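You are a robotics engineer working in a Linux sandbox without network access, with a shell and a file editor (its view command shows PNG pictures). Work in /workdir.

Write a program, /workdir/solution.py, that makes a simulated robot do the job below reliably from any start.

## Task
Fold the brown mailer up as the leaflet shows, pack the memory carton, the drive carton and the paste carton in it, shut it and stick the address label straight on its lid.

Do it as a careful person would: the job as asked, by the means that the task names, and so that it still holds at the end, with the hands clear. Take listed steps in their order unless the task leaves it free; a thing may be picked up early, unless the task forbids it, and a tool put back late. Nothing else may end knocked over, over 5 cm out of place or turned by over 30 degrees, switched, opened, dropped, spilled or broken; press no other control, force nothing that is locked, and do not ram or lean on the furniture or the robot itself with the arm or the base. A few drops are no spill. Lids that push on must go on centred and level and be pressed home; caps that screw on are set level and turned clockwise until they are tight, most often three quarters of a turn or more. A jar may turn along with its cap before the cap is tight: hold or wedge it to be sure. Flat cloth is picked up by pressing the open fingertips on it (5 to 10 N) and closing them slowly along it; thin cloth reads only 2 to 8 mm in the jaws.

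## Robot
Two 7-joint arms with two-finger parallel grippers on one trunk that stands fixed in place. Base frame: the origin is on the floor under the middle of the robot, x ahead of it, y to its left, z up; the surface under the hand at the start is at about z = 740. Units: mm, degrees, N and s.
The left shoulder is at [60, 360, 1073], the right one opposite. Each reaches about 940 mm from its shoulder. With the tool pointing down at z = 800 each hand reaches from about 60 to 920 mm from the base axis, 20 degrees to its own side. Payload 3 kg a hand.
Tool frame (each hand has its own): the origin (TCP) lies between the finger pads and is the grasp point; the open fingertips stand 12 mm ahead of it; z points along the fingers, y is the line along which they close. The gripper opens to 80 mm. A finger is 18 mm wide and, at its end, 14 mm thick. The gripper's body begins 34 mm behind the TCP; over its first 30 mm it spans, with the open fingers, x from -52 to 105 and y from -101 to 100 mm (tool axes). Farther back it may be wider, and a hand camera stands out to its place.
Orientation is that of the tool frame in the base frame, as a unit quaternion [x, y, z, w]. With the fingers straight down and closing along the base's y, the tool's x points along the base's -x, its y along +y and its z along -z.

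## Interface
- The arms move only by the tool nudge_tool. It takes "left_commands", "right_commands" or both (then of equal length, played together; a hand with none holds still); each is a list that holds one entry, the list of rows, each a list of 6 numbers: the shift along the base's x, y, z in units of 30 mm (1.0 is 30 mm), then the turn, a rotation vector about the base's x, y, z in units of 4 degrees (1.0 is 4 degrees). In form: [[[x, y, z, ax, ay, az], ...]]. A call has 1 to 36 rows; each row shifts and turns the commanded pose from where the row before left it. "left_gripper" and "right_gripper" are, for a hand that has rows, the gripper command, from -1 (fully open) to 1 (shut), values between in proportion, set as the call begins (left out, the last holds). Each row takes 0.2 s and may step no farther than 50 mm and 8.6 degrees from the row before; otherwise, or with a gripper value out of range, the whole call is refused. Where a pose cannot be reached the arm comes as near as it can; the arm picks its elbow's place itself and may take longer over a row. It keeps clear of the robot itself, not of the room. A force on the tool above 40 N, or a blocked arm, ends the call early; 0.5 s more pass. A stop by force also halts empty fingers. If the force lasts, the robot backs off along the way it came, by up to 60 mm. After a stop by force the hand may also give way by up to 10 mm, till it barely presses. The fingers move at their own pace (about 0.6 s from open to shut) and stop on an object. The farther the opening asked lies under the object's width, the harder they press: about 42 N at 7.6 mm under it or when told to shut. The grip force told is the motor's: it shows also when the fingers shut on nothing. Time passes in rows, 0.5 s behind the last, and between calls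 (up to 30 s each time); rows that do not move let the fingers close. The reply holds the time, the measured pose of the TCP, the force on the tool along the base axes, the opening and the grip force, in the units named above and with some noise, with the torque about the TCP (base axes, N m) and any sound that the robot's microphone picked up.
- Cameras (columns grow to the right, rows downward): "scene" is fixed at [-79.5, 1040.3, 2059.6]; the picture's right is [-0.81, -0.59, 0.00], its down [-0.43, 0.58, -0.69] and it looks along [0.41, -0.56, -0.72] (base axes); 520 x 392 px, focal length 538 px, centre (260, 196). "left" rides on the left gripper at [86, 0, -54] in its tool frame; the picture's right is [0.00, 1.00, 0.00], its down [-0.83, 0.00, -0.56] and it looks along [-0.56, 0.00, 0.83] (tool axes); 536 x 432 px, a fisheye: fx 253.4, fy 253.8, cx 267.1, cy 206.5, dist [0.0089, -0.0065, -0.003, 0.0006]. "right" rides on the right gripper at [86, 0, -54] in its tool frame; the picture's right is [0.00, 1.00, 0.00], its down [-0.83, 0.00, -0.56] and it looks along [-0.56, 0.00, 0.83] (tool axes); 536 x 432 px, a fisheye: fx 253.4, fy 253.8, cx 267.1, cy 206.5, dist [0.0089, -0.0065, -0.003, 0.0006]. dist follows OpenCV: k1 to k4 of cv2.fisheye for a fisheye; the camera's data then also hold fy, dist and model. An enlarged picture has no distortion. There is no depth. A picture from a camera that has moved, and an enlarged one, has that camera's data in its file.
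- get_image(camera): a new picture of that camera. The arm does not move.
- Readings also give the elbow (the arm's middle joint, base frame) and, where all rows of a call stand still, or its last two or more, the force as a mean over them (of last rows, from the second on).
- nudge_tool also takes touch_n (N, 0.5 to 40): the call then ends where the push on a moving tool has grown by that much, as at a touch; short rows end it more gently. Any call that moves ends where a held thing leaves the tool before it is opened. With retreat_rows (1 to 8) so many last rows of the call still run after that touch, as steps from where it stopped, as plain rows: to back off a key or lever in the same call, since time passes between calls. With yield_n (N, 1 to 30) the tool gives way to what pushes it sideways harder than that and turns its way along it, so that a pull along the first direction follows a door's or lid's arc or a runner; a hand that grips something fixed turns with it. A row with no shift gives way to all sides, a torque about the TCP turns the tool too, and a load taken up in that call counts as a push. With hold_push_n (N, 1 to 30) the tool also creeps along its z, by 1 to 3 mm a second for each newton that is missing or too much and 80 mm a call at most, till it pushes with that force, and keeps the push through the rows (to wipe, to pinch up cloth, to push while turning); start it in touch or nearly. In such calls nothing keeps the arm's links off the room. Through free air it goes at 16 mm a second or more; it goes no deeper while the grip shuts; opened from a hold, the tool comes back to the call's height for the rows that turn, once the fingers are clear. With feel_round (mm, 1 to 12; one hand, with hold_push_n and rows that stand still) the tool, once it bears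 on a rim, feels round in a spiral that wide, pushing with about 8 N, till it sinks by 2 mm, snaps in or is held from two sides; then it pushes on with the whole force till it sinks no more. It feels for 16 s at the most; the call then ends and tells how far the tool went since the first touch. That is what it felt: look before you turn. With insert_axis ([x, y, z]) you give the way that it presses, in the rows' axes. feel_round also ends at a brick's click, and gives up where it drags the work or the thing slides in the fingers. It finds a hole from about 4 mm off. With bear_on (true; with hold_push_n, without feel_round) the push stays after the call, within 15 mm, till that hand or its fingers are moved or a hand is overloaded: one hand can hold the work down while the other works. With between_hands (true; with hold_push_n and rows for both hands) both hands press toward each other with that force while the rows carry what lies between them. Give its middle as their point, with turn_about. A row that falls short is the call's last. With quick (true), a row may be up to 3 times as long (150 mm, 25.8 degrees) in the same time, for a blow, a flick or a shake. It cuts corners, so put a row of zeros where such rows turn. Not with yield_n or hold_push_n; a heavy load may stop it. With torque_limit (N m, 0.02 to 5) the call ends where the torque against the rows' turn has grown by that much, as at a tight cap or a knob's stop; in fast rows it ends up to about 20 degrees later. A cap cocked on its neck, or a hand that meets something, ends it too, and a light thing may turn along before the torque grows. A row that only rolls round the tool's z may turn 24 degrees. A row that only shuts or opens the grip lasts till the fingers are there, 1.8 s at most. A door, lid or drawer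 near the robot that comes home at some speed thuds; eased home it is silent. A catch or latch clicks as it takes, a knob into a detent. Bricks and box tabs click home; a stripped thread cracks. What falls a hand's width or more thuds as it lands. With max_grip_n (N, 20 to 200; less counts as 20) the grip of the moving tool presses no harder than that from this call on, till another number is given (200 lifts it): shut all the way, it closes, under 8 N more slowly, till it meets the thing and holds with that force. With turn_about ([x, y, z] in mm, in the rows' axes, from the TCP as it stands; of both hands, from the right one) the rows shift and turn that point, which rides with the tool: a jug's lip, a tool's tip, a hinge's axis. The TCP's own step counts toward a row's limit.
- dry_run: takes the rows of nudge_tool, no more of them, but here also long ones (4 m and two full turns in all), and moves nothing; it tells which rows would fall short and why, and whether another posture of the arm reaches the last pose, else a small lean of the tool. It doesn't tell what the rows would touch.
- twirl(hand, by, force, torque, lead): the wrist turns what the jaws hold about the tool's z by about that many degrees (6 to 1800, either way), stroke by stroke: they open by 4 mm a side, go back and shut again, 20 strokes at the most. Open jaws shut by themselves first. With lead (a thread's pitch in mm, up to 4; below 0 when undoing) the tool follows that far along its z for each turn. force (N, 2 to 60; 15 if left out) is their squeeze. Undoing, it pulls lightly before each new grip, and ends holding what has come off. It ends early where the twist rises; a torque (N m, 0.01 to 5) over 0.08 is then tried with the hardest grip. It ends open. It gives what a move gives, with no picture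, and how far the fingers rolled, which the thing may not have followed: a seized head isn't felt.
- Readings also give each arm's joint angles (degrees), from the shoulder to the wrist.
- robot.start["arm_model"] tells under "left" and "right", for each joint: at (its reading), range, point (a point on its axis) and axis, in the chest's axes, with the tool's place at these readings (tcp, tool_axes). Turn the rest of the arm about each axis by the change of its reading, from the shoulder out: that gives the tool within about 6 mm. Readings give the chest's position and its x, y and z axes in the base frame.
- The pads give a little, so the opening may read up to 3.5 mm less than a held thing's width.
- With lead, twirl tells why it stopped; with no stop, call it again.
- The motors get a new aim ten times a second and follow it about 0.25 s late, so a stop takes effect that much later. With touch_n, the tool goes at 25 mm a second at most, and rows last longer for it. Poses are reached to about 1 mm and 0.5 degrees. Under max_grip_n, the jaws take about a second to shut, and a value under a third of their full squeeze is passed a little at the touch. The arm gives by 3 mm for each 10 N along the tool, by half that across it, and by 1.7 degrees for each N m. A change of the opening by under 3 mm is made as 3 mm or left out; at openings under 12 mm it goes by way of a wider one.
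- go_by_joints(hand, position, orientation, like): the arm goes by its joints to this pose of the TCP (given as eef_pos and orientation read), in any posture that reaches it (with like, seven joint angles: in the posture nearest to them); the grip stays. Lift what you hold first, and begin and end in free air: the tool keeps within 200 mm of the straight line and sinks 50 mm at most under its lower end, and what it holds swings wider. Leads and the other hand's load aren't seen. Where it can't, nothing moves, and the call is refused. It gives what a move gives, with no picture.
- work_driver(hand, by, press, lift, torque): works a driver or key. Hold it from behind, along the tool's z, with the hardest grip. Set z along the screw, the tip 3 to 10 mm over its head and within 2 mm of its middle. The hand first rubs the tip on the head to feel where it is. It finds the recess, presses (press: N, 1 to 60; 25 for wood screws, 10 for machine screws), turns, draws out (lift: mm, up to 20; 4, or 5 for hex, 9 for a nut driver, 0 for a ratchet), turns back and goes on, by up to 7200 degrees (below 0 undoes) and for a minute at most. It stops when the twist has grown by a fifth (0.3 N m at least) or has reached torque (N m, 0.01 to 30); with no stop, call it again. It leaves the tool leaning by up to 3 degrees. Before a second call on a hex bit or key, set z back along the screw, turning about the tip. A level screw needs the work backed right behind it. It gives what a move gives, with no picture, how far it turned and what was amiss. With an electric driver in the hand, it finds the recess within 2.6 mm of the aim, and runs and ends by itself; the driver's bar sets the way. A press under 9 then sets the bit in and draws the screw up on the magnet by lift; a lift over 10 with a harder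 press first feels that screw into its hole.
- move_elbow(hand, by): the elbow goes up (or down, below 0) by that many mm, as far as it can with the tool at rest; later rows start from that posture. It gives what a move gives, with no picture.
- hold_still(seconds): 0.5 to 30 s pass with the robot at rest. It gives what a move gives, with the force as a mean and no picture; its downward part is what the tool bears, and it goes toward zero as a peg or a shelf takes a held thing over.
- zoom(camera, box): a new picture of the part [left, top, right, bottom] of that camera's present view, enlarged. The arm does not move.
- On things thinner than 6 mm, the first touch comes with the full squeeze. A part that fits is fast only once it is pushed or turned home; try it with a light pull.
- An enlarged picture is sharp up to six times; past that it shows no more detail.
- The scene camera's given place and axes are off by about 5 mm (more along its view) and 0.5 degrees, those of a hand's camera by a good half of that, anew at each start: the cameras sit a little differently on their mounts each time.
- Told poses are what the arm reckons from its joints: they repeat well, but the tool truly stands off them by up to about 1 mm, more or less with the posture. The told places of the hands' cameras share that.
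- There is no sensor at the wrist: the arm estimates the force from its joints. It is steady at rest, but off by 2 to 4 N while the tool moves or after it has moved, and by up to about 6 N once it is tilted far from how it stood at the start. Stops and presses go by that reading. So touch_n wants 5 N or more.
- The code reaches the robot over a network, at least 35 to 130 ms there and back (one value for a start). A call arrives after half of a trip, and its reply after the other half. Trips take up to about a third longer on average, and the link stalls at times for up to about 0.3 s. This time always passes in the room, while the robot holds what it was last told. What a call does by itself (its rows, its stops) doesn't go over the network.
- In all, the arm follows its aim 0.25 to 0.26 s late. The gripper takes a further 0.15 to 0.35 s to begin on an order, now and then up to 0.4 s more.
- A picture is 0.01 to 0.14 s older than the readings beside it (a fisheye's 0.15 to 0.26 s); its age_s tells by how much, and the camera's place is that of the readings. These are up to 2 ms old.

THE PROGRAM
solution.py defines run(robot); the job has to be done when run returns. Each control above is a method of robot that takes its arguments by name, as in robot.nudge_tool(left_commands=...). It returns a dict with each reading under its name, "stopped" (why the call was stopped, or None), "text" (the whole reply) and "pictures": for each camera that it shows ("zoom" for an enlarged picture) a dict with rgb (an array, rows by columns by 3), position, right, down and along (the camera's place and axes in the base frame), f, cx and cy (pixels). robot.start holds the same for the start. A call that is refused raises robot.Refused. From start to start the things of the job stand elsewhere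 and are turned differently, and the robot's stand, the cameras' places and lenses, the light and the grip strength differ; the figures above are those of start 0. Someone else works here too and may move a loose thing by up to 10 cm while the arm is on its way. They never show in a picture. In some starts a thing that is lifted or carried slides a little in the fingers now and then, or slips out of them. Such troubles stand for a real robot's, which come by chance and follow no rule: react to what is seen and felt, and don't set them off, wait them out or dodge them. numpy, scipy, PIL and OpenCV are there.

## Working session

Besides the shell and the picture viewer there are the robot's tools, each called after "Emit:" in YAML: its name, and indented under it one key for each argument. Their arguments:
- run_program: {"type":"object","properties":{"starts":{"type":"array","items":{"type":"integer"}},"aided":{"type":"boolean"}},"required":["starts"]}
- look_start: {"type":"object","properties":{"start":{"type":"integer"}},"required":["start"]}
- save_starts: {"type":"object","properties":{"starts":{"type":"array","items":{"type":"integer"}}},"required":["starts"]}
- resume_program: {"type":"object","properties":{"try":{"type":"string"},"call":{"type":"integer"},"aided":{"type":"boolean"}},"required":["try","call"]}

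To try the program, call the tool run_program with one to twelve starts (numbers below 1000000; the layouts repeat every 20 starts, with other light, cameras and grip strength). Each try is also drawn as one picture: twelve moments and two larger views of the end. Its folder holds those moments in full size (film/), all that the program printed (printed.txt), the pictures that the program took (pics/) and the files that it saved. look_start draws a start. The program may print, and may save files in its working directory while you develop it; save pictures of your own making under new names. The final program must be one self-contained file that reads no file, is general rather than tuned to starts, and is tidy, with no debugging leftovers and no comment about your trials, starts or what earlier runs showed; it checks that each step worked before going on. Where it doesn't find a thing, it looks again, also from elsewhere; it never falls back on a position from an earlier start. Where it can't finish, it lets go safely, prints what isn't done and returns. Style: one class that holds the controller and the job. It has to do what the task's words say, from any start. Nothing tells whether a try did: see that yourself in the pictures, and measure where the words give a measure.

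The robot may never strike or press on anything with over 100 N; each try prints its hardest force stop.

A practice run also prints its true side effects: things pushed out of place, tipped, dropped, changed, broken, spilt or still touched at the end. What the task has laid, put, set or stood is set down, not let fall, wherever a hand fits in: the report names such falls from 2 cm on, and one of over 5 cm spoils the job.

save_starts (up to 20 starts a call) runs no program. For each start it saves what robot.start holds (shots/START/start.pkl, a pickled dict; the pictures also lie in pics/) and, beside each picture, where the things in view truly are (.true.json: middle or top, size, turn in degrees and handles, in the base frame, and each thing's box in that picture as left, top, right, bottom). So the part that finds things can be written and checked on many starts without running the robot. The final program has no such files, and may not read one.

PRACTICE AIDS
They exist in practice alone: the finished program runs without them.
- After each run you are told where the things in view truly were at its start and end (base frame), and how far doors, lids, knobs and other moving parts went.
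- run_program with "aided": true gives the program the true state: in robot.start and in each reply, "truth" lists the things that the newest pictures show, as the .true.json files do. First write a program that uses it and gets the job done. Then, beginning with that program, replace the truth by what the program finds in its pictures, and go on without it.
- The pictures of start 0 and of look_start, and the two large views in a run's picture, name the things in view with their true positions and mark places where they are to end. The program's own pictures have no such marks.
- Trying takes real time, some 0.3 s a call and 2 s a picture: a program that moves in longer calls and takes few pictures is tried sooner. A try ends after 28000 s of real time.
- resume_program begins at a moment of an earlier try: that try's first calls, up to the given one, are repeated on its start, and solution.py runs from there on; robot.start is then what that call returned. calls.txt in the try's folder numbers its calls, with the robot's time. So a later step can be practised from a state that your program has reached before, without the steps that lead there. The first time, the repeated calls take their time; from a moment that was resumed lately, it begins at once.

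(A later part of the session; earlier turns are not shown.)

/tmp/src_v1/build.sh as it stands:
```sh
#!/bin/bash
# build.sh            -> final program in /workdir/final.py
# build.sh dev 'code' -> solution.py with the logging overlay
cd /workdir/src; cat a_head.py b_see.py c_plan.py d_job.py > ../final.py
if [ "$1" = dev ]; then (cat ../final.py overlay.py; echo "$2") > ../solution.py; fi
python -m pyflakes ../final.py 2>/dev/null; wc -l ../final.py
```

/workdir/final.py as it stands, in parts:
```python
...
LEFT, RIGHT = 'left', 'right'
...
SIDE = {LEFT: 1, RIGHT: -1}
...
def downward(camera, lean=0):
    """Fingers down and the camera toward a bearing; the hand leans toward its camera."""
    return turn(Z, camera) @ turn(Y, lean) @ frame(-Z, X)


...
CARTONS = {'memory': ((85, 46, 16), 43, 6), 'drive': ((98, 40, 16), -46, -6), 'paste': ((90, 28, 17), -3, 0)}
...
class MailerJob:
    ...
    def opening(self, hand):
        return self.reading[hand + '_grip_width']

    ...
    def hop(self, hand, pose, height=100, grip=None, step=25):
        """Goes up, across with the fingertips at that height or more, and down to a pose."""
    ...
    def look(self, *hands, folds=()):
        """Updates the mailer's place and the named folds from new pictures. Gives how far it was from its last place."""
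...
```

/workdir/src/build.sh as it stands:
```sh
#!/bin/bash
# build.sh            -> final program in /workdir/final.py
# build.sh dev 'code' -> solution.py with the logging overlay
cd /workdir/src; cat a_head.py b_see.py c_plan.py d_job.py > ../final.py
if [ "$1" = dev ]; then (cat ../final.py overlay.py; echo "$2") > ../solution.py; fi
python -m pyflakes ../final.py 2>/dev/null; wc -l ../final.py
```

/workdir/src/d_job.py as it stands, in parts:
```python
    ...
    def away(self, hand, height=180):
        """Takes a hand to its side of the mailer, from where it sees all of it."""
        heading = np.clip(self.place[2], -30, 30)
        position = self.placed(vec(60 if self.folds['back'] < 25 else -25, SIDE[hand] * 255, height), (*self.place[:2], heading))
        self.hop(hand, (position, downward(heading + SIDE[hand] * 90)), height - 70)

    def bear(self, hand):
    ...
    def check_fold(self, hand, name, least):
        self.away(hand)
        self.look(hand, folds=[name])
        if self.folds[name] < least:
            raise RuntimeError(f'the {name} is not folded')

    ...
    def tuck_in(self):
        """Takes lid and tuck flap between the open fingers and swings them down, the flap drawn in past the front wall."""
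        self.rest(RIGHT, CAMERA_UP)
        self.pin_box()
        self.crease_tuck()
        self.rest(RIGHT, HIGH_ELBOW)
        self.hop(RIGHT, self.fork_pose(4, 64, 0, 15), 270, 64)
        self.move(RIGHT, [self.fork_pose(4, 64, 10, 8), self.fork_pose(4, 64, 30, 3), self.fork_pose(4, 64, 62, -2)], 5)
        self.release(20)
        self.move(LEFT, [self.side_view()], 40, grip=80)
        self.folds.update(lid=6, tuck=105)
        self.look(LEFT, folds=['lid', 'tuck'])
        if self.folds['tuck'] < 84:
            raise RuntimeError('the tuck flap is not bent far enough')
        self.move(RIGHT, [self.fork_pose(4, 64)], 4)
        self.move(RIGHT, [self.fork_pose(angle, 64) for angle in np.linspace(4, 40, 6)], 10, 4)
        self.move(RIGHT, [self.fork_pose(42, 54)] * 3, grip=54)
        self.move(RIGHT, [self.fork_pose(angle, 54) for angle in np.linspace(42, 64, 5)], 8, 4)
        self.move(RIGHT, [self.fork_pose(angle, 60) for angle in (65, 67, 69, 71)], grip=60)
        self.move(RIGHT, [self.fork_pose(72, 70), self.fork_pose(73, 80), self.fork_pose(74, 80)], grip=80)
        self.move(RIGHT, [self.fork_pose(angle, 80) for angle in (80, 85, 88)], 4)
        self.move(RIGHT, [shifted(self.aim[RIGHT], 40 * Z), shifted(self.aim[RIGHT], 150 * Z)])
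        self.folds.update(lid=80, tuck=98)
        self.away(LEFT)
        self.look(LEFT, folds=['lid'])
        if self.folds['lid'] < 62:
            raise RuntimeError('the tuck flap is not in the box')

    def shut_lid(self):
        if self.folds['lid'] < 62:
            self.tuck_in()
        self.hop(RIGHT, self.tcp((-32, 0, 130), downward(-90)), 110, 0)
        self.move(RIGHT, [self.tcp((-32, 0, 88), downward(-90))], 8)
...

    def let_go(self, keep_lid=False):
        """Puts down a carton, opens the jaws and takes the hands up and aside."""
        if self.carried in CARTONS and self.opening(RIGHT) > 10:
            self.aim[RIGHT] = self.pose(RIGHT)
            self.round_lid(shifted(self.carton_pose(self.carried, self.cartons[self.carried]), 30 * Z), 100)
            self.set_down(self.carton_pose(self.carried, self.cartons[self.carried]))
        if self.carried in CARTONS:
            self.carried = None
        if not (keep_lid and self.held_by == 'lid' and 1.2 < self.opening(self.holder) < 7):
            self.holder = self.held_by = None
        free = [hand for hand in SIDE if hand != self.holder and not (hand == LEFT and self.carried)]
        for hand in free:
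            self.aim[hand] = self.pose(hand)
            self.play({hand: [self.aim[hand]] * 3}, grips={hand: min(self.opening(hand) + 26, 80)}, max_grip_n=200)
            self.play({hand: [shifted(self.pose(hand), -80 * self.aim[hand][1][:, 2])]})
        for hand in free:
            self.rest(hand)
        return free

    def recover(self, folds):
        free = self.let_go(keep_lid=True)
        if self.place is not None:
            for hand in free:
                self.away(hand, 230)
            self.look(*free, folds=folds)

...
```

View /tmp/o.png

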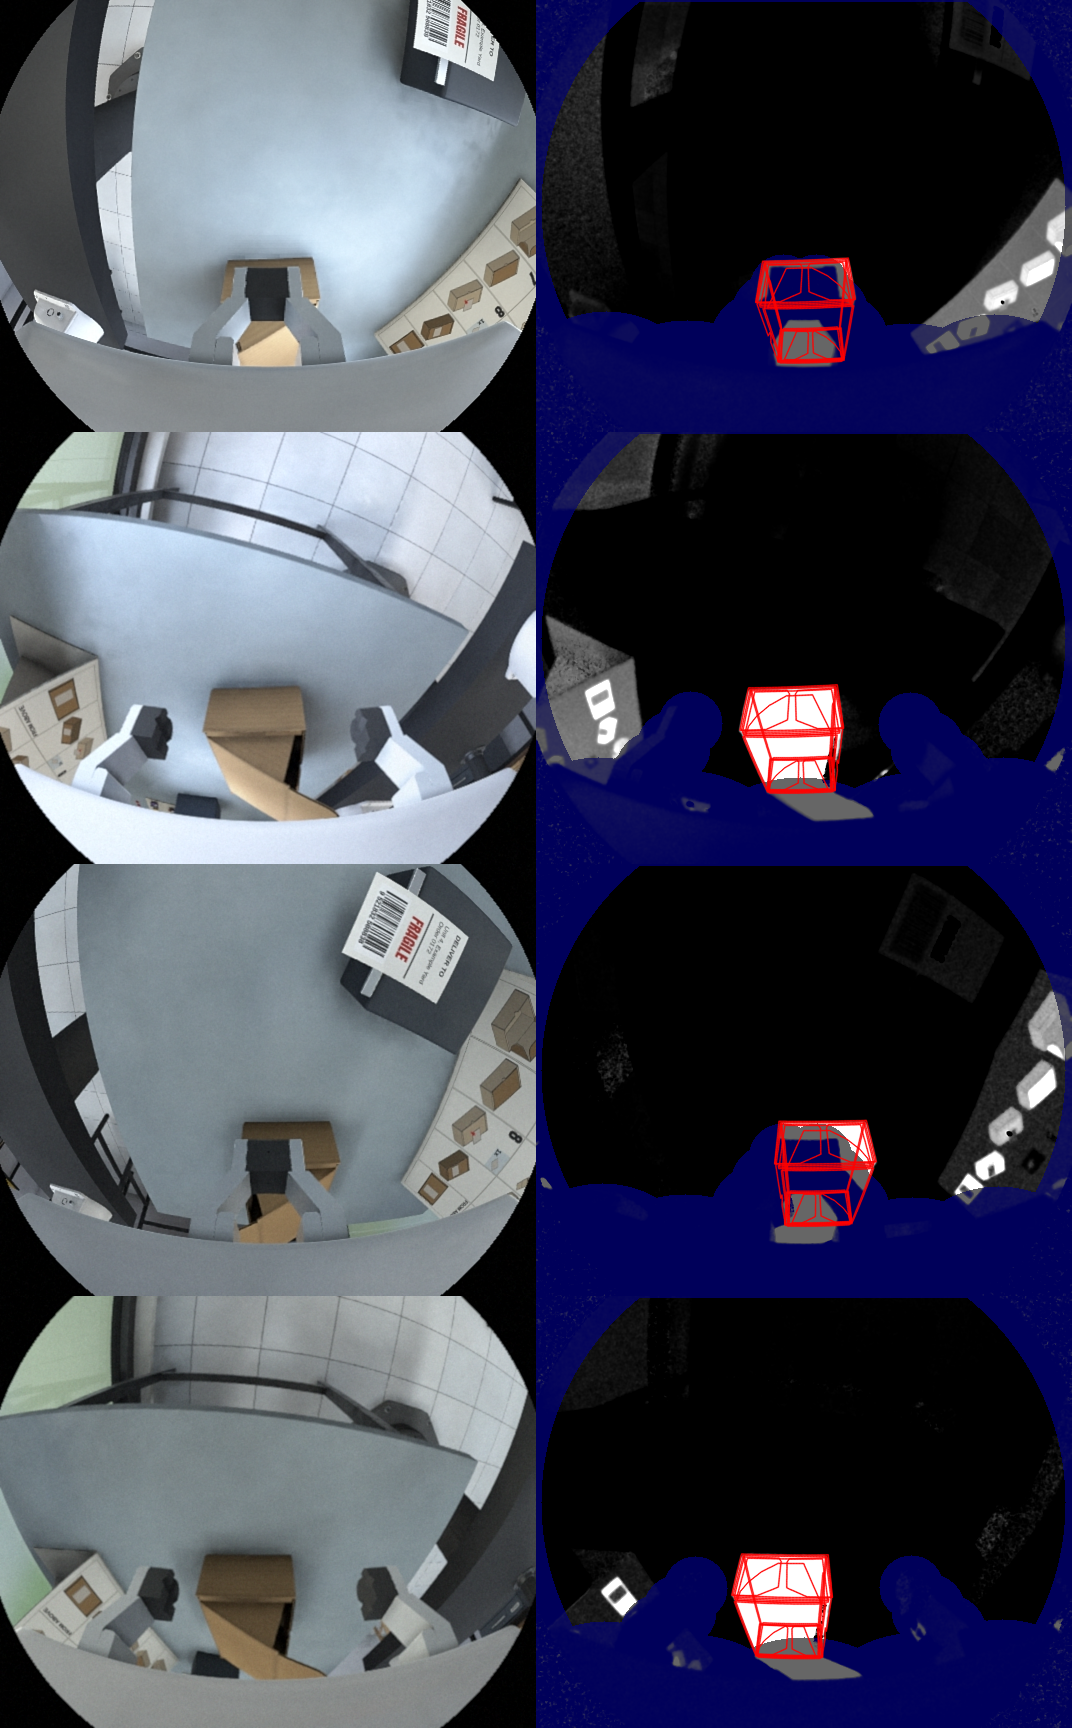

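```bash
cd /workdir && python - <<'P'
p='src/d_job.py'; s=open(p).read()
def rep(old,new):
    global s
    assert s.count(old)==1,(s.count(old),old)
    s=s.replace(old,new)
rep('''        """Takes a hand to its side of the mailer, from where it sees all of it."""
        heading = np.clip(self.place[2], -30, 30)
''','''        """Takes a hand to its side of the mailer, from where it sees all of it; to see the lid, it leans."""
        heading = np.clip(self.place[2], -30, 30)
        lean, grip = (20, 80) if self.folds['left wing'] > 60 else (0, None)
''')
rep('''        self.hop(hand, (position, downward(heading + SIDE[hand] * 90)), height - 70)
''','''        self.hop(hand, (position, downward(heading + SIDE[hand] * 90, lean)), height - 70, grip)
''')
rep('''        self.away(LEFT)
        self.look(LEFT, folds=['lid'])
        if self.folds['lid'] < 62:
            raise RuntimeError('the tuck flap is not in the box')

    def shut_lid(self):
        if self.folds['lid'] < 62:
            self.tuck_in()
''','''        self.away(LEFT, 220)
        self.look(LEFT, folds=['lid', 'tuck'])
        if not self.is_tucked():
            raise RuntimeError('the tuck flap is not in the box')

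    def is_tucked(self):
        return self.folds['lid'] > 62 and self.folds['tuck'] > 75

    def shut_lid(self):
        if not self.is_tucked():
            self.tuck_in()
''')
rep('''            self.away(hand)
        self.look(LEFT, RIGHT, folds=['lid'])
        return self.folds['lid'] > 86
''','''            self.away(hand, 220)
        self.look(LEFT, RIGHT, folds=['lid', 'tuck'])
        return self.is_tucked() and self.folds['lid'] > 86
''')
rep('''    def let_go(self, keep_lid=False):
        """Puts down a carton, opens the jaws and takes the hands up and aside."""''','''    def let_go(self, for_good=True):
        """Puts down a carton, opens the jaws and takes the hands up and aside. Between tries, lid and label stay held."""''')
rep('''        if self.carried in CARTONS:
            self.carried = None
        if not (keep_lid and self.held_by == 'lid' and 1.2 < self.opening(self.holder) < 7):
''','''        if for_good or self.carried in CARTONS:
            self.carried = None
        if for_good or self.held_by != 'lid' or not 1.2 < self.opening(self.holder) < 7:
''')
rep("self.let_go(keep_lid=True)","self.let_go(for_good=False)")
open(p,'w').write(s)
P
src/build.sh dev 'Dev.override=False'; cat src/all.py; (cd src && timeout 500 python all.py 0 3 8 14 2>&1 | tail -30 | cut -c1-200)
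```

```text
1647 ../final.py
import sys; sys.path.insert(0,'/workdir/src')
from kin import *
import io, contextlib
W=pickle.load(open('/workdir/src/worlds.pkl','rb'))
for s in map(int,sys.argv[1:]):
    b=io.StringIO()
    with contextlib.redirect_stdout(b): S,j=record(world=dict(W[s]))
    t=f"{s} {np.round(W[s]['place'])}->{None if j.work_place is None else np.round(j.work_place[-1])}->{np.round(j.place)} parks {sum('aside' in x[0] and x[1].endswith('set_down') for x in S)//4} "+('' if 'folded, packed' in b.getvalue() else b.getvalue()[:60])
    for (h,seg,st),o in segments(S,[(480,40,0)]).items():
        if seg is None: continue
        u=''.join(f' {tag}{v[0]:.0f}' for tag,v,b in (('e',o['err'],o['err']>2.5),('r',o['rate'],o['rate']>33),('g',o['gap'],o['gap']<15)) if b[0])
        if u: t+=f"\n     {h[0]} {st[-20:]}{u} j{int(o['which'][0])}:{-o['lim'][0]:.0f} {o['where'][0][-18:]}"
    print(t,flush=True)
0 [460. 103.   4.]->[480.  10.  -0.]->[500.  10.   5.] parks 2 
3 [384.  80. -30.]->[410. -30.   0.]->[490.  10.   5.] parks 2 
8 [ 343. -110.   -1.]->[ 420. -100.   -0.]->[500. -70.   5.] parks 2 
14 [451.  36.   8.]->[480. -30.   0.]->[500. -20.   5.] parks 1 
```

Emit:
run_program:
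  starts: [200,201,202,203,205,206,208,209,213,214,216,217]
  aided: true

```text
start 200: the program ran to its end; ended at 1021 s after 619 calls; force stops 1, the hardest at 40 N; side effects: none; picture: runs/095_start200/film.png
truly, at the start (base frame, mm): brown mailer middle [460.0, 103.0, 741.0], turned -86.0 degrees; memory carton middle [522.0, -199.0, 748.0], turned -25.0 degrees; brown mailer inside top [464.0, 103.0, 743.0], turned -86.0 degrees; drive carton middle [653.0, -192.0, 748.0], turned -8.0 degrees; paste carton middle [651.0, -65.0, 748.0], turned -176.0 degrees; address label middle [608.0, 363.0, 815.0], turned -102.0 degrees; label feeder middle [647.0, 354.0, 777.0], turned -102.0 degrees; brown mailer left lid wing middle [631.0, 227.0, 741.0], turned to 0.0 degrees (shut 90.0, open 0.0); brown mailer left back ear middle [540.0, 228.0, 741.0], turned to 0.0 degrees (shut 90.0, open 0.0); brown mailer left inner wall middle [446.0, 309.0, 741.0], turned to 0.0 degrees (shut 90.0, open 0.0); brown mailer left wall top middle [448.0, 272.0, 741.0], turned to 0.0 degrees (shut 90.0, open 0.0); brown mailer left outer wall middle [451.0, 235.0, 741.0], turned to -0.0 degrees (shut 90.0, open 0.0); brown mailer right inner wall middle [473.0, -104.0, 741.0], turned to 0.0 degrees (shut 90.0, open 0.0); brown mailer lid middle [639.0, 115.0, 741.0], turned to -0.0 degrees (shut 90.0, open 0.0); brown mailer right wall top middle [471.0, -67.0, 741.0], turned to 0.0 degrees (shut 90.0, open 0.0); brown mailer back wall middle [550.0, 109.0, 741.0], turned to -0.0 degrees (shut 90.0, open 0.0)
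truly, at the end (base frame, mm): address label middle [495.0, -9.0, 809.0], turned -84.0 degrees; brown mailer left wall top middle [485.0, 105.0, 810.0], turned to 87.3 degrees (shut 90.0, open 0.0); brown mailer right wall top middle [506.0, -84.0, 810.0], turned to 89.1 degrees (shut 90.0, open 0.0); brown mailer left outer wall middle [485.0, 108.0, 776.0], turned to 89.6 degrees (shut 90.0, open 0.0); brown mailer right outer wall middle [506.0, -88.0, 776.0], turned to 89.6 degrees (shut 90.0, open 0.0); brown mailer left inner wall middle [486.0, 101.0, 776.0], turned to 92.1 degrees (shut 90.0, open 0.0); brown mailer right inner wall middle [505.0, -81.0, 776.0], turned to 90.3 degrees (shut 90.0, open 0.0); label feeder middle [647.0, 354.0, 777.0], turned -102.0 degrees; brown mailer lid middle [496.0, 10.0, 807.0], turned to 91.5 degrees (shut 90.0, open 0.0); brown mailer front wall middle [439.0, 4.0, 775.0], turned to 89.4 degrees (shut 90.0, open 0.0); blue memory module middle [622.0, 555.0, 753.0], turned -90.0 degrees; red wireless card middle [679.0, 562.0, 753.0], turned -90.0 degrees
truly, parts that move: brown mailer left lid wing turns from 90 (shut) to 0 (open) degrees: 0 at the start, -1.7 to 159.9 on the way, 89.2 at the end; brown mailer left back ear turns from 90 (shut) to 0 (open) degrees: 0 at the start, -0.1 to 147.9 on the way, 89.5 at the end; brown mailer left inner wall turns from 90 (shut) to 0 (open) degrees: 0 at the start, -0.1 to 134.2 on the way, 92.1 at the end; brown mailer left wall top turns from 90 (shut) to 0 (open) degrees: 0 at the start, -0.5 to 89.2 on the way, 87.3 at the end; brown mailer left outer wall turns from 90 (shut) to 0 (open) degrees: -0 at the start, -3.1 to 90.5 on the way, 89.6 at the end; brown mailer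 right inner wall turns from 90 (shut) to 0 (open) degrees: 0 at the start, -0.1 to 108.4 on the way, 90.3 at the end; brown mailer lid turns from 90 (shut) to 0 (open) degrees: -0 at the start, -1.7 to 91.5 on the way, 91.5 at the end; brown mailer right wall top turns from 90 (shut) to 0 (open) degrees: 0 at the start, -0.1 to 99.3 on the way, 89.1 at the end
619 calls, 8 notes

start 201: the program ran to its end; ended at 977 s after 597 calls; force stops 1, the hardest at 40 N; side effects: none; picture: runs/095_start201/film.png
truly, at the start (base frame, mm): brown mailer middle [388.0, 141.0, 741.0], turned -93.0 degrees; memory carton middle [341.0, -175.0, 748.0], turned 82.0 degrees; brown mailer inside top [392.0, 141.0, 743.0], turned -93.0 degrees; drive carton middle [653.0, -170.0, 748.0], turned 151.0 degrees; paste carton middle [535.0, -92.0, 748.0], turned 70.0 degrees; address label middle [647.0, 338.0, 815.0], turned -105.0 degrees; label feeder middle [686.0, 328.0, 777.0], turned -105.0 degrees; brown mailer left lid wing middle [573.0, 243.0, 741.0], turned to 0.0 degrees (shut 90.0, open 0.0); brown mailer left back ear middle [483.0, 256.0, 741.0], turned to 0.0 degrees (shut 90.0, open 0.0); brown mailer right lid wing middle [561.0, 19.0, 741.0], turned to 0.0 degrees (shut 90.0, open 0.0); brown mailer left inner wall middle [399.0, 347.0, 741.0], turned to 0.0 degrees (shut 90.0, open 0.0); brown mailer left wall top middle [397.0, 310.0, 741.0], turned to 0.0 degrees (shut 90.0, open 0.0); brown mailer right back ear middle [470.0, 16.0, 741.0], turned to 0.0 degrees (shut 90.0, open 0.0); brown mailer left outer wall middle [395.0, 273.0, 741.0], turned to -0.0 degrees (shut 90.0, open 0.0); brown mailer right inner wall middle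 [376.0, -65.0, 741.0], turned to 0.0 degrees (shut 90.0, open 0.0); blue memory module middle [572.0, 555.0, 753.0], turned -90.0 degrees
truly, at the end (base frame, mm): address label middle [490.0, -2.0, 809.0], turned -84.0 degrees; brown mailer left wall top middle [479.0, 112.0, 809.0], turned to 92.4 degrees (shut 90.0, open 0.0); brown mailer right wall top middle [501.0, -77.0, 810.0], turned to 87.5 degrees (shut 90.0, open 0.0); brown mailer left outer wall middle [478.0, 115.0, 776.0], turned to 89.6 degrees (shut 90.0, open 0.0); brown mailer right outer wall middle [501.0, -81.0, 776.0], turned to 89.6 degrees (shut 90.0, open 0.0); brown mailer left inner wall middle [479.0, 108.0, 776.0], turned to 87.0 degrees (shut 90.0, open 0.0); brown mailer right inner wall middle [501.0, -74.0, 776.0], turned to 91.9 degrees (shut 90.0, open 0.0); brown mailer lid middle [490.0, 17.0, 807.0], turned to 91.5 degrees (shut 90.0, open 0.0); brown mailer front wall middle [433.0, 10.0, 775.0], turned to 89.4 degrees (shut 90.0, open 0.0); label feeder middle [686.0, 328.0, 777.0], turned -105.0 degrees; blue memory module middle [572.0, 555.0, 753.0], turned -90.0 degrees; red wireless card middle [629.0, 562.0, 753.0], turned -90.0 degrees; purple usb board middle [686.0, 544.0, 755.0], turned -90.0 degrees; card rest middle [632.0, 602.0, 745.0], turned -90.0 degrees
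truly, parts that move: brown mailer left lid wing turns from 90 (shut) to 0 (open) degrees: 0 at the start, -0.8 to 159.2 on the way, 89.1 at the end; brown mailer left back ear turns from 90 (shut) to 0 (open) degrees: 0 at the start, -0.1 to 148.9 on the way, 89.5 at the end; brown mailer right lid wing turns from 90 (shut) to 0 (open) degrees: 0 at the start, -28.7 to 158.3 on the way, 89.1 at the end; brown mailer left inner wall turns from 90 (shut) to 0 (open) degrees: 0 at the start, 0 to 138.8 on the way, 87 at the end; brown mailer left wall top turns from 90 (shut) to 0 (open) degrees: 0 at the start, -1.1 to 94 on the way, 92.4 at the end; brown mailer right back ear turns from 90 (shut) to 0 (open) degrees: 0 at the start, -0.1 to 149.7 on the way, 89.5 at the end; brown mailer left outer wall turns from 90 (shut) to 0 (open) degrees: -0 at the start, -1.9 to 90.5 on the way, 89.6 at the end; brown mailer right inner wall turns from 90 (shut) to 0 (open) degrees: 0 at the start, -0.1 to 109.3 on the way, 91.9 at the end
597 calls, 3 notes

start 202: the program ran to its end; ended at 876 s after 550 calls; force stops 1, the hardest at 40 N; side effects: none; picture: runs/095_start202/film.png
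truly, at the start (base frame, mm): brown mailer middle [508.0, 29.0, 741.0], turned -102.0 degrees; memory carton middle [393.0, -290.0, 748.0], turned 100.0 degrees; brown mailer inside top [512.0, 29.0, 743.0], turned -102.0 degrees; drive carton middle [588.0, -252.0, 748.0], turned -115.0 degrees; paste carton middle [729.0, -265.0, 748.0], turned 0.0 degrees; address label middle [668.0, 284.0, 815.0], turned -120.0 degrees; brown mailer left outer wall middle [535.0, 159.0, 741.0], turned to -0.0 degrees (shut 90.0, open 0.0); brown mailer left wall top middle [543.0, 196.0, 741.0], turned to 0.0 degrees (shut 90.0, open 0.0); brown mailer left inner wall middle [550.0, 232.0, 741.0], turned to 0.0 degrees (shut 90.0, open 0.0); brown mailer left front ear middle [445.0, 165.0, 741.0], turned to -0.0 degrees (shut 90.0, open 0.0); brown mailer right inner wall middle [467.0, -173.0, 741.0], turned to 0.0 degrees (shut 90.0, open 0.0); brown mailer left back ear middle [620.0, 129.0, 741.0], turned to 0.0 degrees (shut 90.0, open 0.0); brown mailer right wall top middle [474.0, -137.0, 741.0], turned to 0.0 degrees (shut 90.0, open 0.0); label feeder middle [703.0, 263.0, 777.0], turned -120.0 degrees; brown mailer front wall middle [420.0, 48.0, 741.0], turned to 0.0 degrees (shut 90.0, open 0.0); brown mailer back wall middle [597.0, 11.0, 741.0], turned to -0.0 degrees (shut 90.0, open 0.0)
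truly, at the end (base frame, mm): address label middle [495.0, -10.0, 809.0], turned -85.0 degrees; brown mailer left wall top middle [487.0, 106.0, 809.0], turned to 92.8 degrees (shut 90.0, open 0.0); brown mailer right wall top middle [503.0, -84.0, 810.0], turned to 86.2 degrees (shut 90.0, open 0.0); brown mailer left outer wall middle [487.0, 109.0, 776.0], turned to 89.6 degrees (shut 90.0, open 0.0); brown mailer left lid wing middle [490.0, 98.0, 782.0], turned to 89.1 degrees (shut 90.0, open 0.0); brown mailer left inner wall middle [488.0, 102.0, 776.0], turned to 86.5 degrees (shut 90.0, open 0.0); brown mailer right outer wall middle [504.0, -87.0, 776.0], turned to 89.6 degrees (shut 90.0, open 0.0); brown mailer right inner wall middle [503.0, -80.0, 776.0], turned to 93.1 degrees (shut 90.0, open 0.0); brown mailer lid middle [496.0, 11.0, 807.0], turned to 91.4 degrees (shut 90.0, open 0.0); brown mailer front wall middle [439.0, 6.0, 775.0], turned to 89.4 degrees (shut 90.0, open 0.0); label feeder middle [703.0, 264.0, 777.0], turned -120.0 degrees; blue memory module middle [622.0, 455.0, 753.0], turned -90.0 degrees; red wireless card middle [679.0, 462.0, 753.0], turned -90.0 degrees; blue memory module middle [622.0, 549.0, 753.0], turned -90.0 degrees; purple usb board middle [736.0, 444.0, 755.0], turned -90.0 degrees; card rest middle [682.0, 502.0, 745.0], turned -90.0 degrees
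truly, parts that move: brown mailer left outer wall turns from 90 (shut) to 0 (open) degrees: -0 at the start, -1.9 to 90.5 on the way, 89.6 at the end; brown mailer left wall top turns from 90 (shut) to 0 (open) degrees: 0 at the start, -0.6 to 94.3 on the way, 92.8 at the end; brown mailer left inner wall turns from 90 (shut) to 0 (open) degrees: 0 at the start, 0 to 136.7 on the way, 86.5 at the end; brown mailer left front ear turns from 90 (shut) to 0 (open) degrees: -0 at the start, -15.2 to 153.7 on the way, 89.5 at the end; brown mailer right inner wall turns from 90 (shut) to 0 (open) degrees: 0 at the start, 0 to 137.1 on the way, 93.1 at the end; brown mailer left back ear turns from 90 (shut) to 0 (open) degrees: 0 at the start, 0 to 148.6 on the way, 89.5 at the end; brown mailer right wall top turns from 90 (shut) to 0 (open) degrees: 0 at the start, -1.4 to 90.4 on the way, 86.2 at the end; brown mailer front wall turns from 90 (shut) to 0 (open) degrees: 0 at the start, 0 to 151.7 on the way, 89.4 at the end
550 calls, 5 notes

start 203: the program ran to its end; ended at 965 s after 606 calls; force stops 0; side effects: none; picture: runs/095_start203/film.png
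truly, at the start (base frame, mm): brown mailer middle [383.0, 79.0, 741.0], turned -120.0 degrees; memory carton middle [406.0, -164.0, 748.0], turned 23.0 degrees; brown mailer inside top [386.0, 77.0, 743.0], turned -120.0 degrees; drive carton middle [551.0, -176.0, 748.0], turned 10.0 degrees; paste carton middle [672.0, -208.0, 748.0], turned 113.0 degrees; address label middle [485.0, 377.0, 815.0], turned -118.0 degrees; label feeder middle [521.0, 359.0, 777.0], turned -118.0 degrees; brown mailer left inner wall middle [485.0, 259.0, 741.0], turned to 0.0 degrees (shut 90.0, open 0.0); brown mailer left wall top middle [467.0, 227.0, 741.0], turned to 0.0 degrees (shut 90.0, open 0.0); brown mailer left outer wall middle [448.0, 194.0, 741.0], turned to -0.0 degrees (shut 90.0, open 0.0); brown mailer left back ear middle [520.0, 139.0, 741.0], turned to 0.0 degrees (shut 90.0, open 0.0); brown mailer right lid wing middle [483.0, -107.0, 741.0], turned to 0.0 degrees (shut 90.0, open 0.0); brown mailer left lid wing middle [594.0, 88.0, 741.0], turned to 0.0 degrees (shut 90.0, open 0.0); brown mailer left front ear middle [365.0, 228.0, 741.0], turned to -0.0 degrees (shut 90.0, open 0.0); brown mailer tuck flap middle [613.0, -52.0, 741.0], turned to -0.0 degrees (shut 90.0, open 0.0); brown mailer back wall middle [462.0, 34.0, 741.0], turned to -0.0 degrees (shut 90.0, open 0.0)
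truly, at the end (base frame, mm): address label middle [486.0, -9.0, 809.0], turned -83.0 degrees; brown mailer left wall top middle [472.0, 105.0, 809.0], turned to 92.7 degrees (shut 90.0, open 0.0); brown mailer right wall top middle [496.0, -84.0, 810.0], turned to 85.2 degrees (shut 90.0, open 0.0); label feeder middle [521.0, 359.0, 777.0], turned -118.0 degrees; brown mailer left outer wall middle [471.0, 108.0, 776.0], turned to 89.6 degrees (shut 90.0, open 0.0); brown mailer right outer wall middle [497.0, -87.0, 776.0], turned to 89.6 degrees (shut 90.0, open 0.0); brown mailer left inner wall middle [472.0, 101.0, 776.0], turned to 86.7 degrees (shut 90.0, open 0.0); brown mailer right inner wall middle [496.0, -80.0, 777.0], turned to 94.2 degrees (shut 90.0, open 0.0); brown mailer lid middle [484.0, 11.0, 807.0], turned to 91.5 degrees (shut 90.0, open 0.0); brown mailer front wall middle [428.0, 3.0, 775.0], turned to 89.4 degrees (shut 90.0, open 0.0); blue memory module middle [572.0, 505.0, 753.0], turned -90.0 degrees; red wireless card middle [629.0, 512.0, 753.0], turned -90.0 degrees; purple usb board middle [686.0, 494.0, 755.0], turned -90.0 degrees; card rest middle [632.0, 552.0, 745.0], turned -90.0 degrees; blue memory module middle [572.0, 599.0, 753.0], turned -90.0 degrees; yellow clock cell middle [686.0, 552.0, 753.0], turned -90.0 degrees
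truly, parts that move: brown mailer left inner wall turns from 90 (shut) to 0 (open) degrees: 0 at the start, 0 to 136.2 on the way, 86.7 at the end; brown mailer left wall top turns from 90 (shut) to 0 (open) degrees: 0 at the start, -0.6 to 94.3 on the way, 92.7 at the end; brown mailer left outer wall turns from 90 (shut) to 0 (open) degrees: -0 at the start, -0.7 to 90.5 on the way, 89.6 at the end; brown mailer left back ear turns from 90 (shut) to 0 (open) degrees: 0 at the start, 0 to 150.8 on the way, 89.5 at the end; brown mailer right lid wing turns from 90 (shut) to 0 (open) degrees: 0 at the start, -29.5 to 158.4 on the way, 89.1 at the end; brown mailer left lid wing turns from 90 (shut) to 0 (open) degrees: 0 at the start, -0.5 to 159.5 on the way, 89.1 at the end; brown mailer left front ear turns from 90 (shut) to 0 (open) degrees: -0 at the start, -34 to 154.5 on the way, 89.5 at the end; brown mailer tuck flap turns from 90 (shut) to 0 (open) degrees: -0 at the start, -0.2 to 127.3 on the way, 88.1 at the end
606 calls, 2 notes

start 205: the program ran to its end; ended at 1065 s after 661 calls; force stops 1, the hardest at 40 N; side effects: none; picture: runs/095_start205/film.png
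truly, at the start (base frame, mm): brown mailer middle [457.0, 1.0, 741.0], turned -67.0 degrees; memory carton middle [296.0, -202.0, 748.0], turned -76.0 degrees; brown mailer inside top [461.0, 3.0, 743.0], turned -67.0 degrees; drive carton middle [434.0, -274.0, 748.0], turned 169.0 degrees; paste carton middle [679.0, -125.0, 748.0], turned -44.0 degrees; address label middle [501.0, 359.0, 815.0], turned -75.0 degrees; brown mailer left lid wing middle [578.0, 174.0, 741.0], turned to 0.0 degrees (shut 90.0, open 0.0); brown mailer lid middle [622.0, 71.0, 741.0], turned to -0.0 degrees (shut 90.0, open 0.0); brown mailer right inner wall middle [538.0, -189.0, 741.0], turned to 0.0 degrees (shut 90.0, open 0.0); brown mailer left back ear middle [492.0, 146.0, 741.0], turned to 0.0 degrees (shut 90.0, open 0.0); brown mailer tuck flap middle [701.0, 105.0, 741.0], turned to -0.0 degrees (shut 90.0, open 0.0); brown mailer back wall middle [540.0, 36.0, 741.0], turned to -0.0 degrees (shut 90.0, open 0.0); brown mailer right wall top middle [524.0, -155.0, 741.0], turned to 0.0 degrees (shut 90.0, open 0.0); leaflet middle [859.0, 75.0, 873.0], turned -96.0 degrees; label feeder middle [541.0, 370.0, 777.0], turned -75.0 degrees; brown mailer right lid wing middle [666.0, -32.0, 741.0], turned to 0.0 degrees (shut 90.0, open 0.0)
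truly, at the end (base frame, mm): address label middle [477.0, -6.0, 809.0], turned -87.0 degrees; brown mailer left wall top middle [470.0, 107.0, 809.0], turned to 93.9 degrees (shut 90.0, open 0.0); brown mailer right wall top middle [481.0, -83.0, 810.0], turned to 88.9 degrees (shut 90.0, open 0.0); label feeder middle [548.0, 371.0, 777.0], turned -75.0 degrees; brown mailer left outer wall middle [470.0, 111.0, 776.0], turned to 89.6 degrees (shut 90.0, open 0.0); brown mailer right outer wall middle [481.0, -86.0, 776.0], turned to 89.6 degrees (shut 90.0, open 0.0); brown mailer left inner wall middle [470.0, 104.0, 776.0], turned to 85.5 degrees (shut 90.0, open 0.0); brown mailer right inner wall middle [481.0, -79.0, 776.0], turned to 90.5 degrees (shut 90.0, open 0.0); brown mailer lid middle [476.0, 12.0, 807.0], turned to 91.5 degrees (shut 90.0, open 0.0); brown mailer front wall middle [419.0, 9.0, 775.0], turned to 89.4 degrees (shut 90.0, open 0.0); blue memory module middle [572.0, 505.0, 753.0], turned -90.0 degrees; red wireless card middle [629.0, 512.0, 753.0], turned -90.0 degrees; purple usb board middle [686.0, 494.0, 755.0], turned -90.0 degrees; card rest middle [632.0, 552.0, 745.0], turned -90.0 degrees; yellow clock cell middle [686.0, 552.0, 753.0], turned -90.0 degrees
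truly, parts that move: brown mailer left lid wing turns from 90 (shut) to 0 (open) degrees: 0 at the start, -0.5 to 158.4 on the way, 89.1 at the end; brown mailer lid turns from 90 (shut) to 0 (open) degrees: -0 at the start, -2 to 91.5 on the way, 91.5 at the end; brown mailer right inner wall turns from 90 (shut) to 0 (open) degrees: 0 at the start, 0 to 109.4 on the way, 90.5 at the end; brown mailer left back ear turns from 90 (shut) to 0 (open) degrees: 0 at the start, -0.1 to 149.7 on the way, 89.5 at the end; brown mailer tuck flap turns from 90 (shut) to 0 (open) degrees: -0 at the start, -0.1 to 129.3 on the way, 88.1 at the end; brown mailer back wall turns from 90 (shut) to 0 (open) degrees: -0 at the start, -0 to 91.1 on the way, 90.9 at the end; brown mailer right wall top turns from 90 (shut) to 0 (open) degrees: 0 at the start, 0 to 99.5 on the way, 88.9 at the end; brown mailer right lid wing turns from 90 (shut) to 0 (open) degrees: 0 at the start, -29.8 to 155.9 on the way, 89.1 at the end
661 calls, 10 notes

start 206: the program ran to its end; ended at 875 s after 553 calls; force stops 1, the hardest at 40 N; side effects: none; picture: runs/095_start206/film.png
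truly, at the start (base frame, mm): brown mailer middle [476.0, -10.0, 741.0], turned -68.0 degrees; memory carton middle [768.0, -293.0, 748.0], turned 95.0 degrees; brown mailer inside top [480.0, -9.0, 743.0], turned -68.0 degrees; drive carton middle [445.0, -287.0, 748.0], turned 15.0 degrees; paste carton middle [672.0, -197.0, 748.0], turned 24.0 degrees; address label middle [718.0, 268.0, 815.0], turned -119.0 degrees; brown mailer left back ear middle [515.0, 134.0, 741.0], turned to 0.0 degrees (shut 90.0, open 0.0); brown mailer left lid wing middle [601.0, 160.0, 741.0], turned to 0.0 degrees (shut 90.0, open 0.0); brown mailer left wall top middle [413.0, 148.0, 741.0], turned to 0.0 degrees (shut 90.0, open 0.0); brown mailer left outer wall middle [427.0, 113.0, 741.0], turned to -0.0 degrees (shut 90.0, open 0.0); brown mailer left inner wall middle [400.0, 182.0, 741.0], turned to 0.0 degrees (shut 90.0, open 0.0); brown mailer right inner wall middle [553.0, -202.0, 741.0], turned to 0.0 degrees (shut 90.0, open 0.0); brown mailer back wall middle [561.0, 23.0, 741.0], turned to -0.0 degrees (shut 90.0, open 0.0); brown mailer right wall top middle [539.0, -168.0, 741.0], turned to 0.0 degrees (shut 90.0, open 0.0); brown mailer lid middle [643.0, 56.0, 741.0], turned to -0.0 degrees (shut 90.0, open 0.0); brown mailer left front ear middle [349.0, 68.0, 741.0], turned to -0.0 degrees (shut 90.0, open 0.0)
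truly, at the end (base frame, mm): address label middle [493.0, -10.0, 809.0], turned -83.0 degrees; brown mailer left wall top middle [483.0, 103.0, 810.0], turned to 88.9 degrees (shut 90.0, open 0.0); brown mailer right wall top middle [502.0, -86.0, 810.0], turned to 85.9 degrees (shut 90.0, open 0.0); brown mailer left outer wall middle [483.0, 107.0, 776.0], turned to 89.6 degrees (shut 90.0, open 0.0); brown mailer right outer wall middle [503.0, -89.0, 776.0], turned to 89.6 degrees (shut 90.0, open 0.0); brown mailer left lid wing middle [486.0, 96.0, 782.0], turned to 89.1 degrees (shut 90.0, open 0.0); brown mailer left inner wall middle [483.0, 99.0, 776.0], turned to 90.5 degrees (shut 90.0, open 0.0); brown mailer right inner wall middle [502.0, -82.0, 777.0], turned to 93.4 degrees (shut 90.0, open 0.0); brown mailer lid middle [493.0, 9.0, 807.0], turned to 91.5 degrees (shut 90.0, open 0.0); brown mailer front wall middle [436.0, 3.0, 775.0], turned to 89.4 degrees (shut 90.0, open 0.0); label feeder middle [753.0, 248.0, 777.0], turned -119.0 degrees; blue memory module middle [672.0, 455.0, 753.0], turned -90.0 degrees; red wireless card middle [729.0, 462.0, 753.0], turned -90.0 degrees; blue memory module middle [672.0, 549.0, 753.0], turned -90.0 degrees; card rest middle [732.0, 502.0, 745.0], turned -90.0 degrees; purple usb board middle [786.0, 444.0, 755.0], turned -90.0 degrees
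truly, parts that move: brown mailer left back ear turns from 90 (shut) to 0 (open) degrees: 0 at the start, -0.1 to 147.7 on the way, 89.5 at the end; brown mailer left lid wing turns from 90 (shut) to 0 (open) degrees: 0 at the start, -1.9 to 159.2 on the way, 89.1 at the end; brown mailer left wall top turns from 90 (shut) to 0 (open) degrees: 0 at the start, -0.5 to 90.6 on the way, 88.9 at the end; brown mailer left outer wall turns from 90 (shut) to 0 (open) degrees: -0 at the start, -1.9 to 90.4 on the way, 89.6 at the end; brown mailer left inner wall turns from 90 (shut) to 0 (open) degrees: 0 at the start, 0 to 132.8 on the way, 90.5 at the end; brown mailer right inner wall turns from 90 (shut) to 0 (open) degrees: 0 at the start, 0 to 136.3 on the way, 93.4 at the end; brown mailer back wall turns from 90 (shut) to 0 (open) degrees: -0 at the start, -0 to 91.1 on the way, 90.9 at the end; brown mailer right wall top turns from 90 (shut) to 0 (open) degrees: 0 at the start, -0.8 to 89.2 on the way, 85.9 at the end
553 calls, 4 notes

start 208: the program ran to its end; ended at 992 s after 626 calls; force stops 0; side effects: none; picture: runs/095_start208/film.png
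truly, at the start (base frame, mm): brown mailer middle [343.0, -110.0, 741.0], turned -91.0 degrees; memory carton middle [429.0, -339.0, 748.0], turned -124.0 degrees; brown mailer inside top [347.0, -110.0, 743.0], turned -91.0 degrees; drive carton middle [545.0, -325.0, 748.0], turned -30.0 degrees; paste carton middle [668.0, -336.0, 748.0], turned -167.0 degrees; address label middle [511.0, 262.0, 815.0], turned -87.0 degrees; brown mailer right inner wall middle [340.0, -316.0, 741.0], turned to 0.0 degrees (shut 90.0, open 0.0); brown mailer right wall top middle [340.0, -279.0, 741.0], turned to 0.0 degrees (shut 90.0, open 0.0); brown mailer right outer wall middle [341.0, -242.0, 741.0], turned to -0.0 degrees (shut 90.0, open 0.0); brown mailer right back ear middle [430.0, -231.0, 741.0], turned to 0.0 degrees (shut 90.0, open 0.0); brown mailer left lid wing middle [524.0, 0.0, 741.0], turned to 0.0 degrees (shut 90.0, open 0.0); brown mailer right front ear middle [252.0, -228.0, 741.0], turned to -0.0 degrees (shut 90.0, open 0.0); brown mailer lid middle [522.0, -112.0, 741.0], turned to -0.0 degrees (shut 90.0, open 0.0); brown mailer tuck flap middle [607.0, -113.0, 741.0], turned to -0.0 degrees (shut 90.0, open 0.0); brown mailer right lid wing middle [520.0, -224.0, 741.0], turned to 0.0 degrees (shut 90.0, open 0.0); brown mailer left back ear middle [434.0, 9.0, 741.0], turned to 0.0 degrees (shut 90.0, open 0.0)
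truly, at the end (base frame, mm): address label middle [496.0, -77.0, 809.0], turned -85.0 degrees; brown mailer left wall top middle [485.0, 38.0, 809.0], turned to 92.9 degrees (shut 90.0, open 0.0); brown mailer right wall top middle [505.0, -151.0, 810.0], turned to 86.0 degrees (shut 90.0, open 0.0); label feeder middle [552.0, 264.0, 777.0], turned -87.0 degrees; brown mailer left outer wall middle [485.0, 42.0, 776.0], turned to 89.6 degrees (shut 90.0, open 0.0); brown mailer right outer wall middle [505.0, -155.0, 776.0], turned to 89.6 degrees (shut 90.0, open 0.0); brown mailer left inner wall middle [486.0, 34.0, 776.0], turned to 86.5 degrees (shut 90.0, open 0.0); brown mailer right inner wall middle [504.0, -147.0, 777.0], turned to 93.4 degrees (shut 90.0, open 0.0); brown mailer lid middle [495.0, -56.0, 807.0], turned to 91.5 degrees (shut 90.0, open 0.0); brown mailer front wall middle [438.0, -62.0, 775.0], turned to 89.4 degrees (shut 90.0, open 0.0); blue memory module middle [572.0, 405.0, 753.0], turned -90.0 degrees; red wireless card middle [629.0, 412.0, 753.0], turned -90.0 degrees; purple usb board middle [686.0, 394.0, 755.0], turned -90.0 degrees; card rest middle [632.0, 452.0, 745.0], turned -90.0 degrees
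truly, parts that move: brown mailer right inner wall turns from 90 (shut) to 0 (open) degrees: 0 at the start, 0 to 138.3 on the way, 93.4 at the end; brown mailer right wall top turns from 90 (shut) to 0 (open) degrees: 0 at the start, 0 to 88.8 on the way, 86 at the end; brown mailer right outer wall turns from 90 (shut) to 0 (open) degrees: -0 at the start, -0 to 90.5 on the way, 89.6 at the end; brown mailer right back ear turns from 90 (shut) to 0 (open) degrees: 0 at the start, -0.1 to 149.9 on the way, 89.5 at the end; brown mailer left lid wing turns from 90 (shut) to 0 (open) degrees: 0 at the start, -1 to 159.2 on the way, 89.1 at the end; brown mailer right front ear turns from 90 (shut) to 0 (open) degrees: -0 at the start, -17.8 to 153.2 on the way, 89.5 at the end; brown mailer lid turns from 90 (shut) to 0 (open) degrees: -0 at the start, -2.1 to 91.5 on the way, 91.5 at the end; brown mailer tuck flap turns from 90 (shut) to 0 (open) degrees: -0 at the start, -0.4 to 128 on the way, 88.1 at the end
626 calls, 6 notes

start 209: the program ran to its end; ended at 980 s after 615 calls; force stops 1, the hardest at 40 N; side effects: none; picture: runs/095_start209/film.png
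truly, at the start (base frame, mm): brown mailer middle [430.0, 127.0, 741.0], turned -62.0 degrees; memory carton middle [373.0, -178.0, 748.0], turned -18.0 degrees; brown mailer inside top [434.0, 129.0, 743.0], turned -62.0 degrees; drive carton middle [498.0, -169.0, 748.0], turned 161.0 degrees; paste carton middle [661.0, -81.0, 748.0], turned -126.0 degrees; address label middle [578.0, 374.0, 815.0], turned -55.0 degrees; label feeder middle [611.0, 398.0, 777.0], turned -55.0 degrees; brown mailer left lid wing middle [535.0, 311.0, 741.0], turned to 0.0 degrees (shut 90.0, open 0.0); brown mailer tuck flap middle [663.0, 253.0, 741.0], turned to -0.0 degrees (shut 90.0, open 0.0); brown mailer lid middle [588.0, 212.0, 741.0], turned to -0.0 degrees (shut 90.0, open 0.0); brown mailer left back ear middle [452.0, 275.0, 741.0], turned to 0.0 degrees (shut 90.0, open 0.0); brown mailer back wall middle [510.0, 170.0, 741.0], turned to -0.0 degrees (shut 90.0, open 0.0); brown mailer right inner wall middle [528.0, -55.0, 741.0], turned to 0.0 degrees (shut 90.0, open 0.0); brown mailer right lid wing middle [641.0, 113.0, 741.0], turned to 0.0 degrees (shut 90.0, open 0.0); purple usb board middle [686.0, 544.0, 755.0], turned -90.0 degrees; blue memory module middle [572.0, 555.0, 753.0], turned -90.0 degrees
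truly, at the end (base frame, mm): address label middle [498.0, -3.0, 809.0], turned -85.0 degrees; brown mailer left wall top middle [487.0, 111.0, 809.0], turned to 93.4 degrees (shut 90.0, open 0.0); brown mailer right wall top middle [505.0, -79.0, 810.0], turned to 84.6 degrees (shut 90.0, open 0.0); brown mailer left outer wall middle [486.0, 114.0, 776.0], turned to 89.6 degrees (shut 90.0, open 0.0); brown mailer left inner wall middle [487.0, 107.0, 776.0], turned to 86.0 degrees (shut 90.0, open 0.0); brown mailer right outer wall middle [505.0, -82.0, 776.0], turned to 89.6 degrees (shut 90.0, open 0.0); brown mailer right inner wall middle [505.0, -75.0, 777.0], turned to 94.8 degrees (shut 90.0, open 0.0); label feeder middle [611.0, 398.0, 777.0], turned -55.0 degrees; brown mailer lid middle [496.0, 16.0, 807.0], turned to 91.5 degrees (shut 90.0, open 0.0); brown mailer front wall middle [439.0, 11.0, 775.0], turned to 89.4 degrees (shut 90.0, open 0.0); blue memory module middle [572.0, 555.0, 753.0], turned -90.0 degrees; red wireless card middle [629.0, 562.0, 753.0], turned -90.0 degrees; purple usb board middle [686.0, 544.0, 755.0], turned -90.0 degrees; card rest middle [632.0, 602.0, 745.0], turned -90.0 degrees
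truly, parts that move: brown mailer left lid wing turns from 90 (shut) to 0 (open) degrees: 0 at the start, -0.9 to 160.1 on the way, 89.2 at the end; brown mailer tuck flap turns from 90 (shut) to 0 (open) degrees: -0 at the start, -0.2 to 128.2 on the way, 88.1 at the end; brown mailer lid turns from 90 (shut) to 0 (open) degrees: -0 at the start, -2.8 to 91.5 on the way, 91.5 at the end; brown mailer left back ear turns from 90 (shut) to 0 (open) degrees: 0 at the start, -0.1 to 149.2 on the way, 89.5 at the end; brown mailer back wall turns from 90 (shut) to 0 (open) degrees: -0 at the start, -0 to 91.1 on the way, 90.9 at the end; brown mailer right inner wall turns from 90 (shut) to 0 (open) degrees: 0 at the start, 0 to 137 on the way, 94.8 at the end; brown mailer right lid wing turns from 90 (shut) to 0 (open) degrees: 0 at the start, -29.9 to 158.5 on the way, 89.1 at the end; brown mailer left outer wall turns from 90 (shut) to 0 (open) degrees: -0 at the start, -1.6 to 90.4 on the way, 89.6 at the end
615 calls, 3 notes

start 213: the program ran to its end; ended at 894 s after 563 calls; force stops 0; side effects: none; picture: runs/095_start213/film.png
truly, at the start (base frame, mm): brown mailer middle [568.0, -68.0, 741.0], turned 40.0 degrees; memory carton middle [489.0, -288.0, 748.0], turned 101.0 degrees; brown mailer inside top [565.0, -65.0, 743.0], turned 40.0 degrees; drive carton middle [744.0, -249.0, 748.0], turned 70.0 degrees; paste carton middle [612.0, -288.0, 748.0], turned 154.0 degrees; address label middle [672.0, 257.0, 815.0], turned -122.0 degrees; brown mailer right lid wing middle [539.0, 141.0, 741.0], turned to 0.0 degrees (shut 90.0, open 0.0); brown mailer lid middle [453.0, 69.0, 741.0], turned to -0.0 degrees (shut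 90.0, open 0.0); brown mailer left front ear middle [533.0, -214.0, 741.0], turned to -0.0 degrees (shut 90.0, open 0.0); brown mailer tuck flap middle [398.0, 135.0, 741.0], turned to -0.0 degrees (shut 90.0, open 0.0); brown mailer right back ear middle [603.0, 77.0, 741.0], turned to 0.0 degrees (shut 90.0, open 0.0); brown mailer back wall middle [510.0, 1.0, 741.0], turned to -0.0 degrees (shut 90.0, open 0.0); brown mailer left wall top middle [438.0, -177.0, 741.0], turned to 0.0 degrees (shut 90.0, open 0.0); brown mailer left inner wall middle [410.0, -201.0, 741.0], turned to 0.0 degrees (shut 90.0, open 0.0); brown mailer left outer wall middle [467.0, -153.0, 741.0], turned to -0.0 degrees (shut 90.0, open 0.0); brown mailer front wall middle [626.0, -137.0, 741.0], turned to 0.0 degrees (shut 90.0, open 0.0)
truly, at the end (base frame, mm): address label middle [498.0, -4.0, 809.0], turned -86.0 degrees; brown mailer right wall top middle [504.0, -84.0, 810.0], turned to 85.9 degrees (shut 90.0, open 0.0); brown mailer left wall top middle [487.0, 106.0, 809.0], turned to 93.5 degrees (shut 90.0, open 0.0); brown mailer right outer wall middle [504.0, -87.0, 776.0], turned to 89.6 degrees (shut 90.0, open 0.0); brown mailer left outer wall middle [487.0, 109.0, 776.0], turned to 89.6 degrees (shut 90.0, open 0.0); brown mailer right inner wall middle [504.0, -80.0, 777.0], turned to 93.5 degrees (shut 90.0, open 0.0); brown mailer left inner wall middle [487.0, 102.0, 776.0], turned to 85.9 degrees (shut 90.0, open 0.0); brown mailer lid middle [496.0, 11.0, 807.0], turned to 91.5 degrees (shut 90.0, open 0.0); label feeder middle [707.0, 235.0, 777.0], turned -122.0 degrees; brown mailer front wall middle [439.0, 6.0, 775.0], turned to 89.4 degrees (shut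 90.0, open 0.0); blue memory module middle [622.0, 455.0, 753.0], turned -90.0 degrees; red wireless card middle [679.0, 462.0, 753.0], turned -90.0 degrees; blue memory module middle [622.0, 549.0, 753.0], turned -90.0 degrees; purple usb board middle [736.0, 444.0, 755.0], turned -90.0 degrees; card rest middle [682.0, 502.0, 745.0], turned -90.0 degrees; yellow clock cell middle [736.0, 502.0, 753.0], turned -90.0 degrees
truly, parts that move: brown mailer right lid wing turns from 90 (shut) to 0 (open) degrees: 0 at the start, -28.2 to 155.3 on the way, 89.1 at the end; brown mailer lid turns from 90 (shut) to 0 (open) degrees: -0 at the start, -2.1 to 91.5 on the way, 91.5 at the end; brown mailer left front ear turns from 90 (shut) to 0 (open) degrees: -0 at the start, -37.1 to 154.6 on the way, 89.5 at the end; brown mailer tuck flap turns from 90 (shut) to 0 (open) degrees: -0 at the start, -0 to 129.9 on the way, 88.1 at the end; brown mailer right back ear turns from 90 (shut) to 0 (open) degrees: 0 at the start, -0.1 to 147.3 on the way, 89.5 at the end; brown mailer back wall turns from 90 (shut) to 0 (open) degrees: -0 at the start, -0 to 91.1 on the way, 90.9 at the end; brown mailer left wall top turns from 90 (shut) to 0 (open) degrees: 0 at the start, -0.5 to 94.9 on the way, 93.5 at the end; brown mailer left inner wall turns from 90 (shut) to 0 (open) degrees: 0 at the start, 0 to 137.7 on the way, 85.9 at the end
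563 calls, 3 notes

start 214: the program ran to its end; ended at 1047 s after 641 calls; force stops 3, the hardest at 40 N; side effects: none; picture: runs/095_start214/film.png
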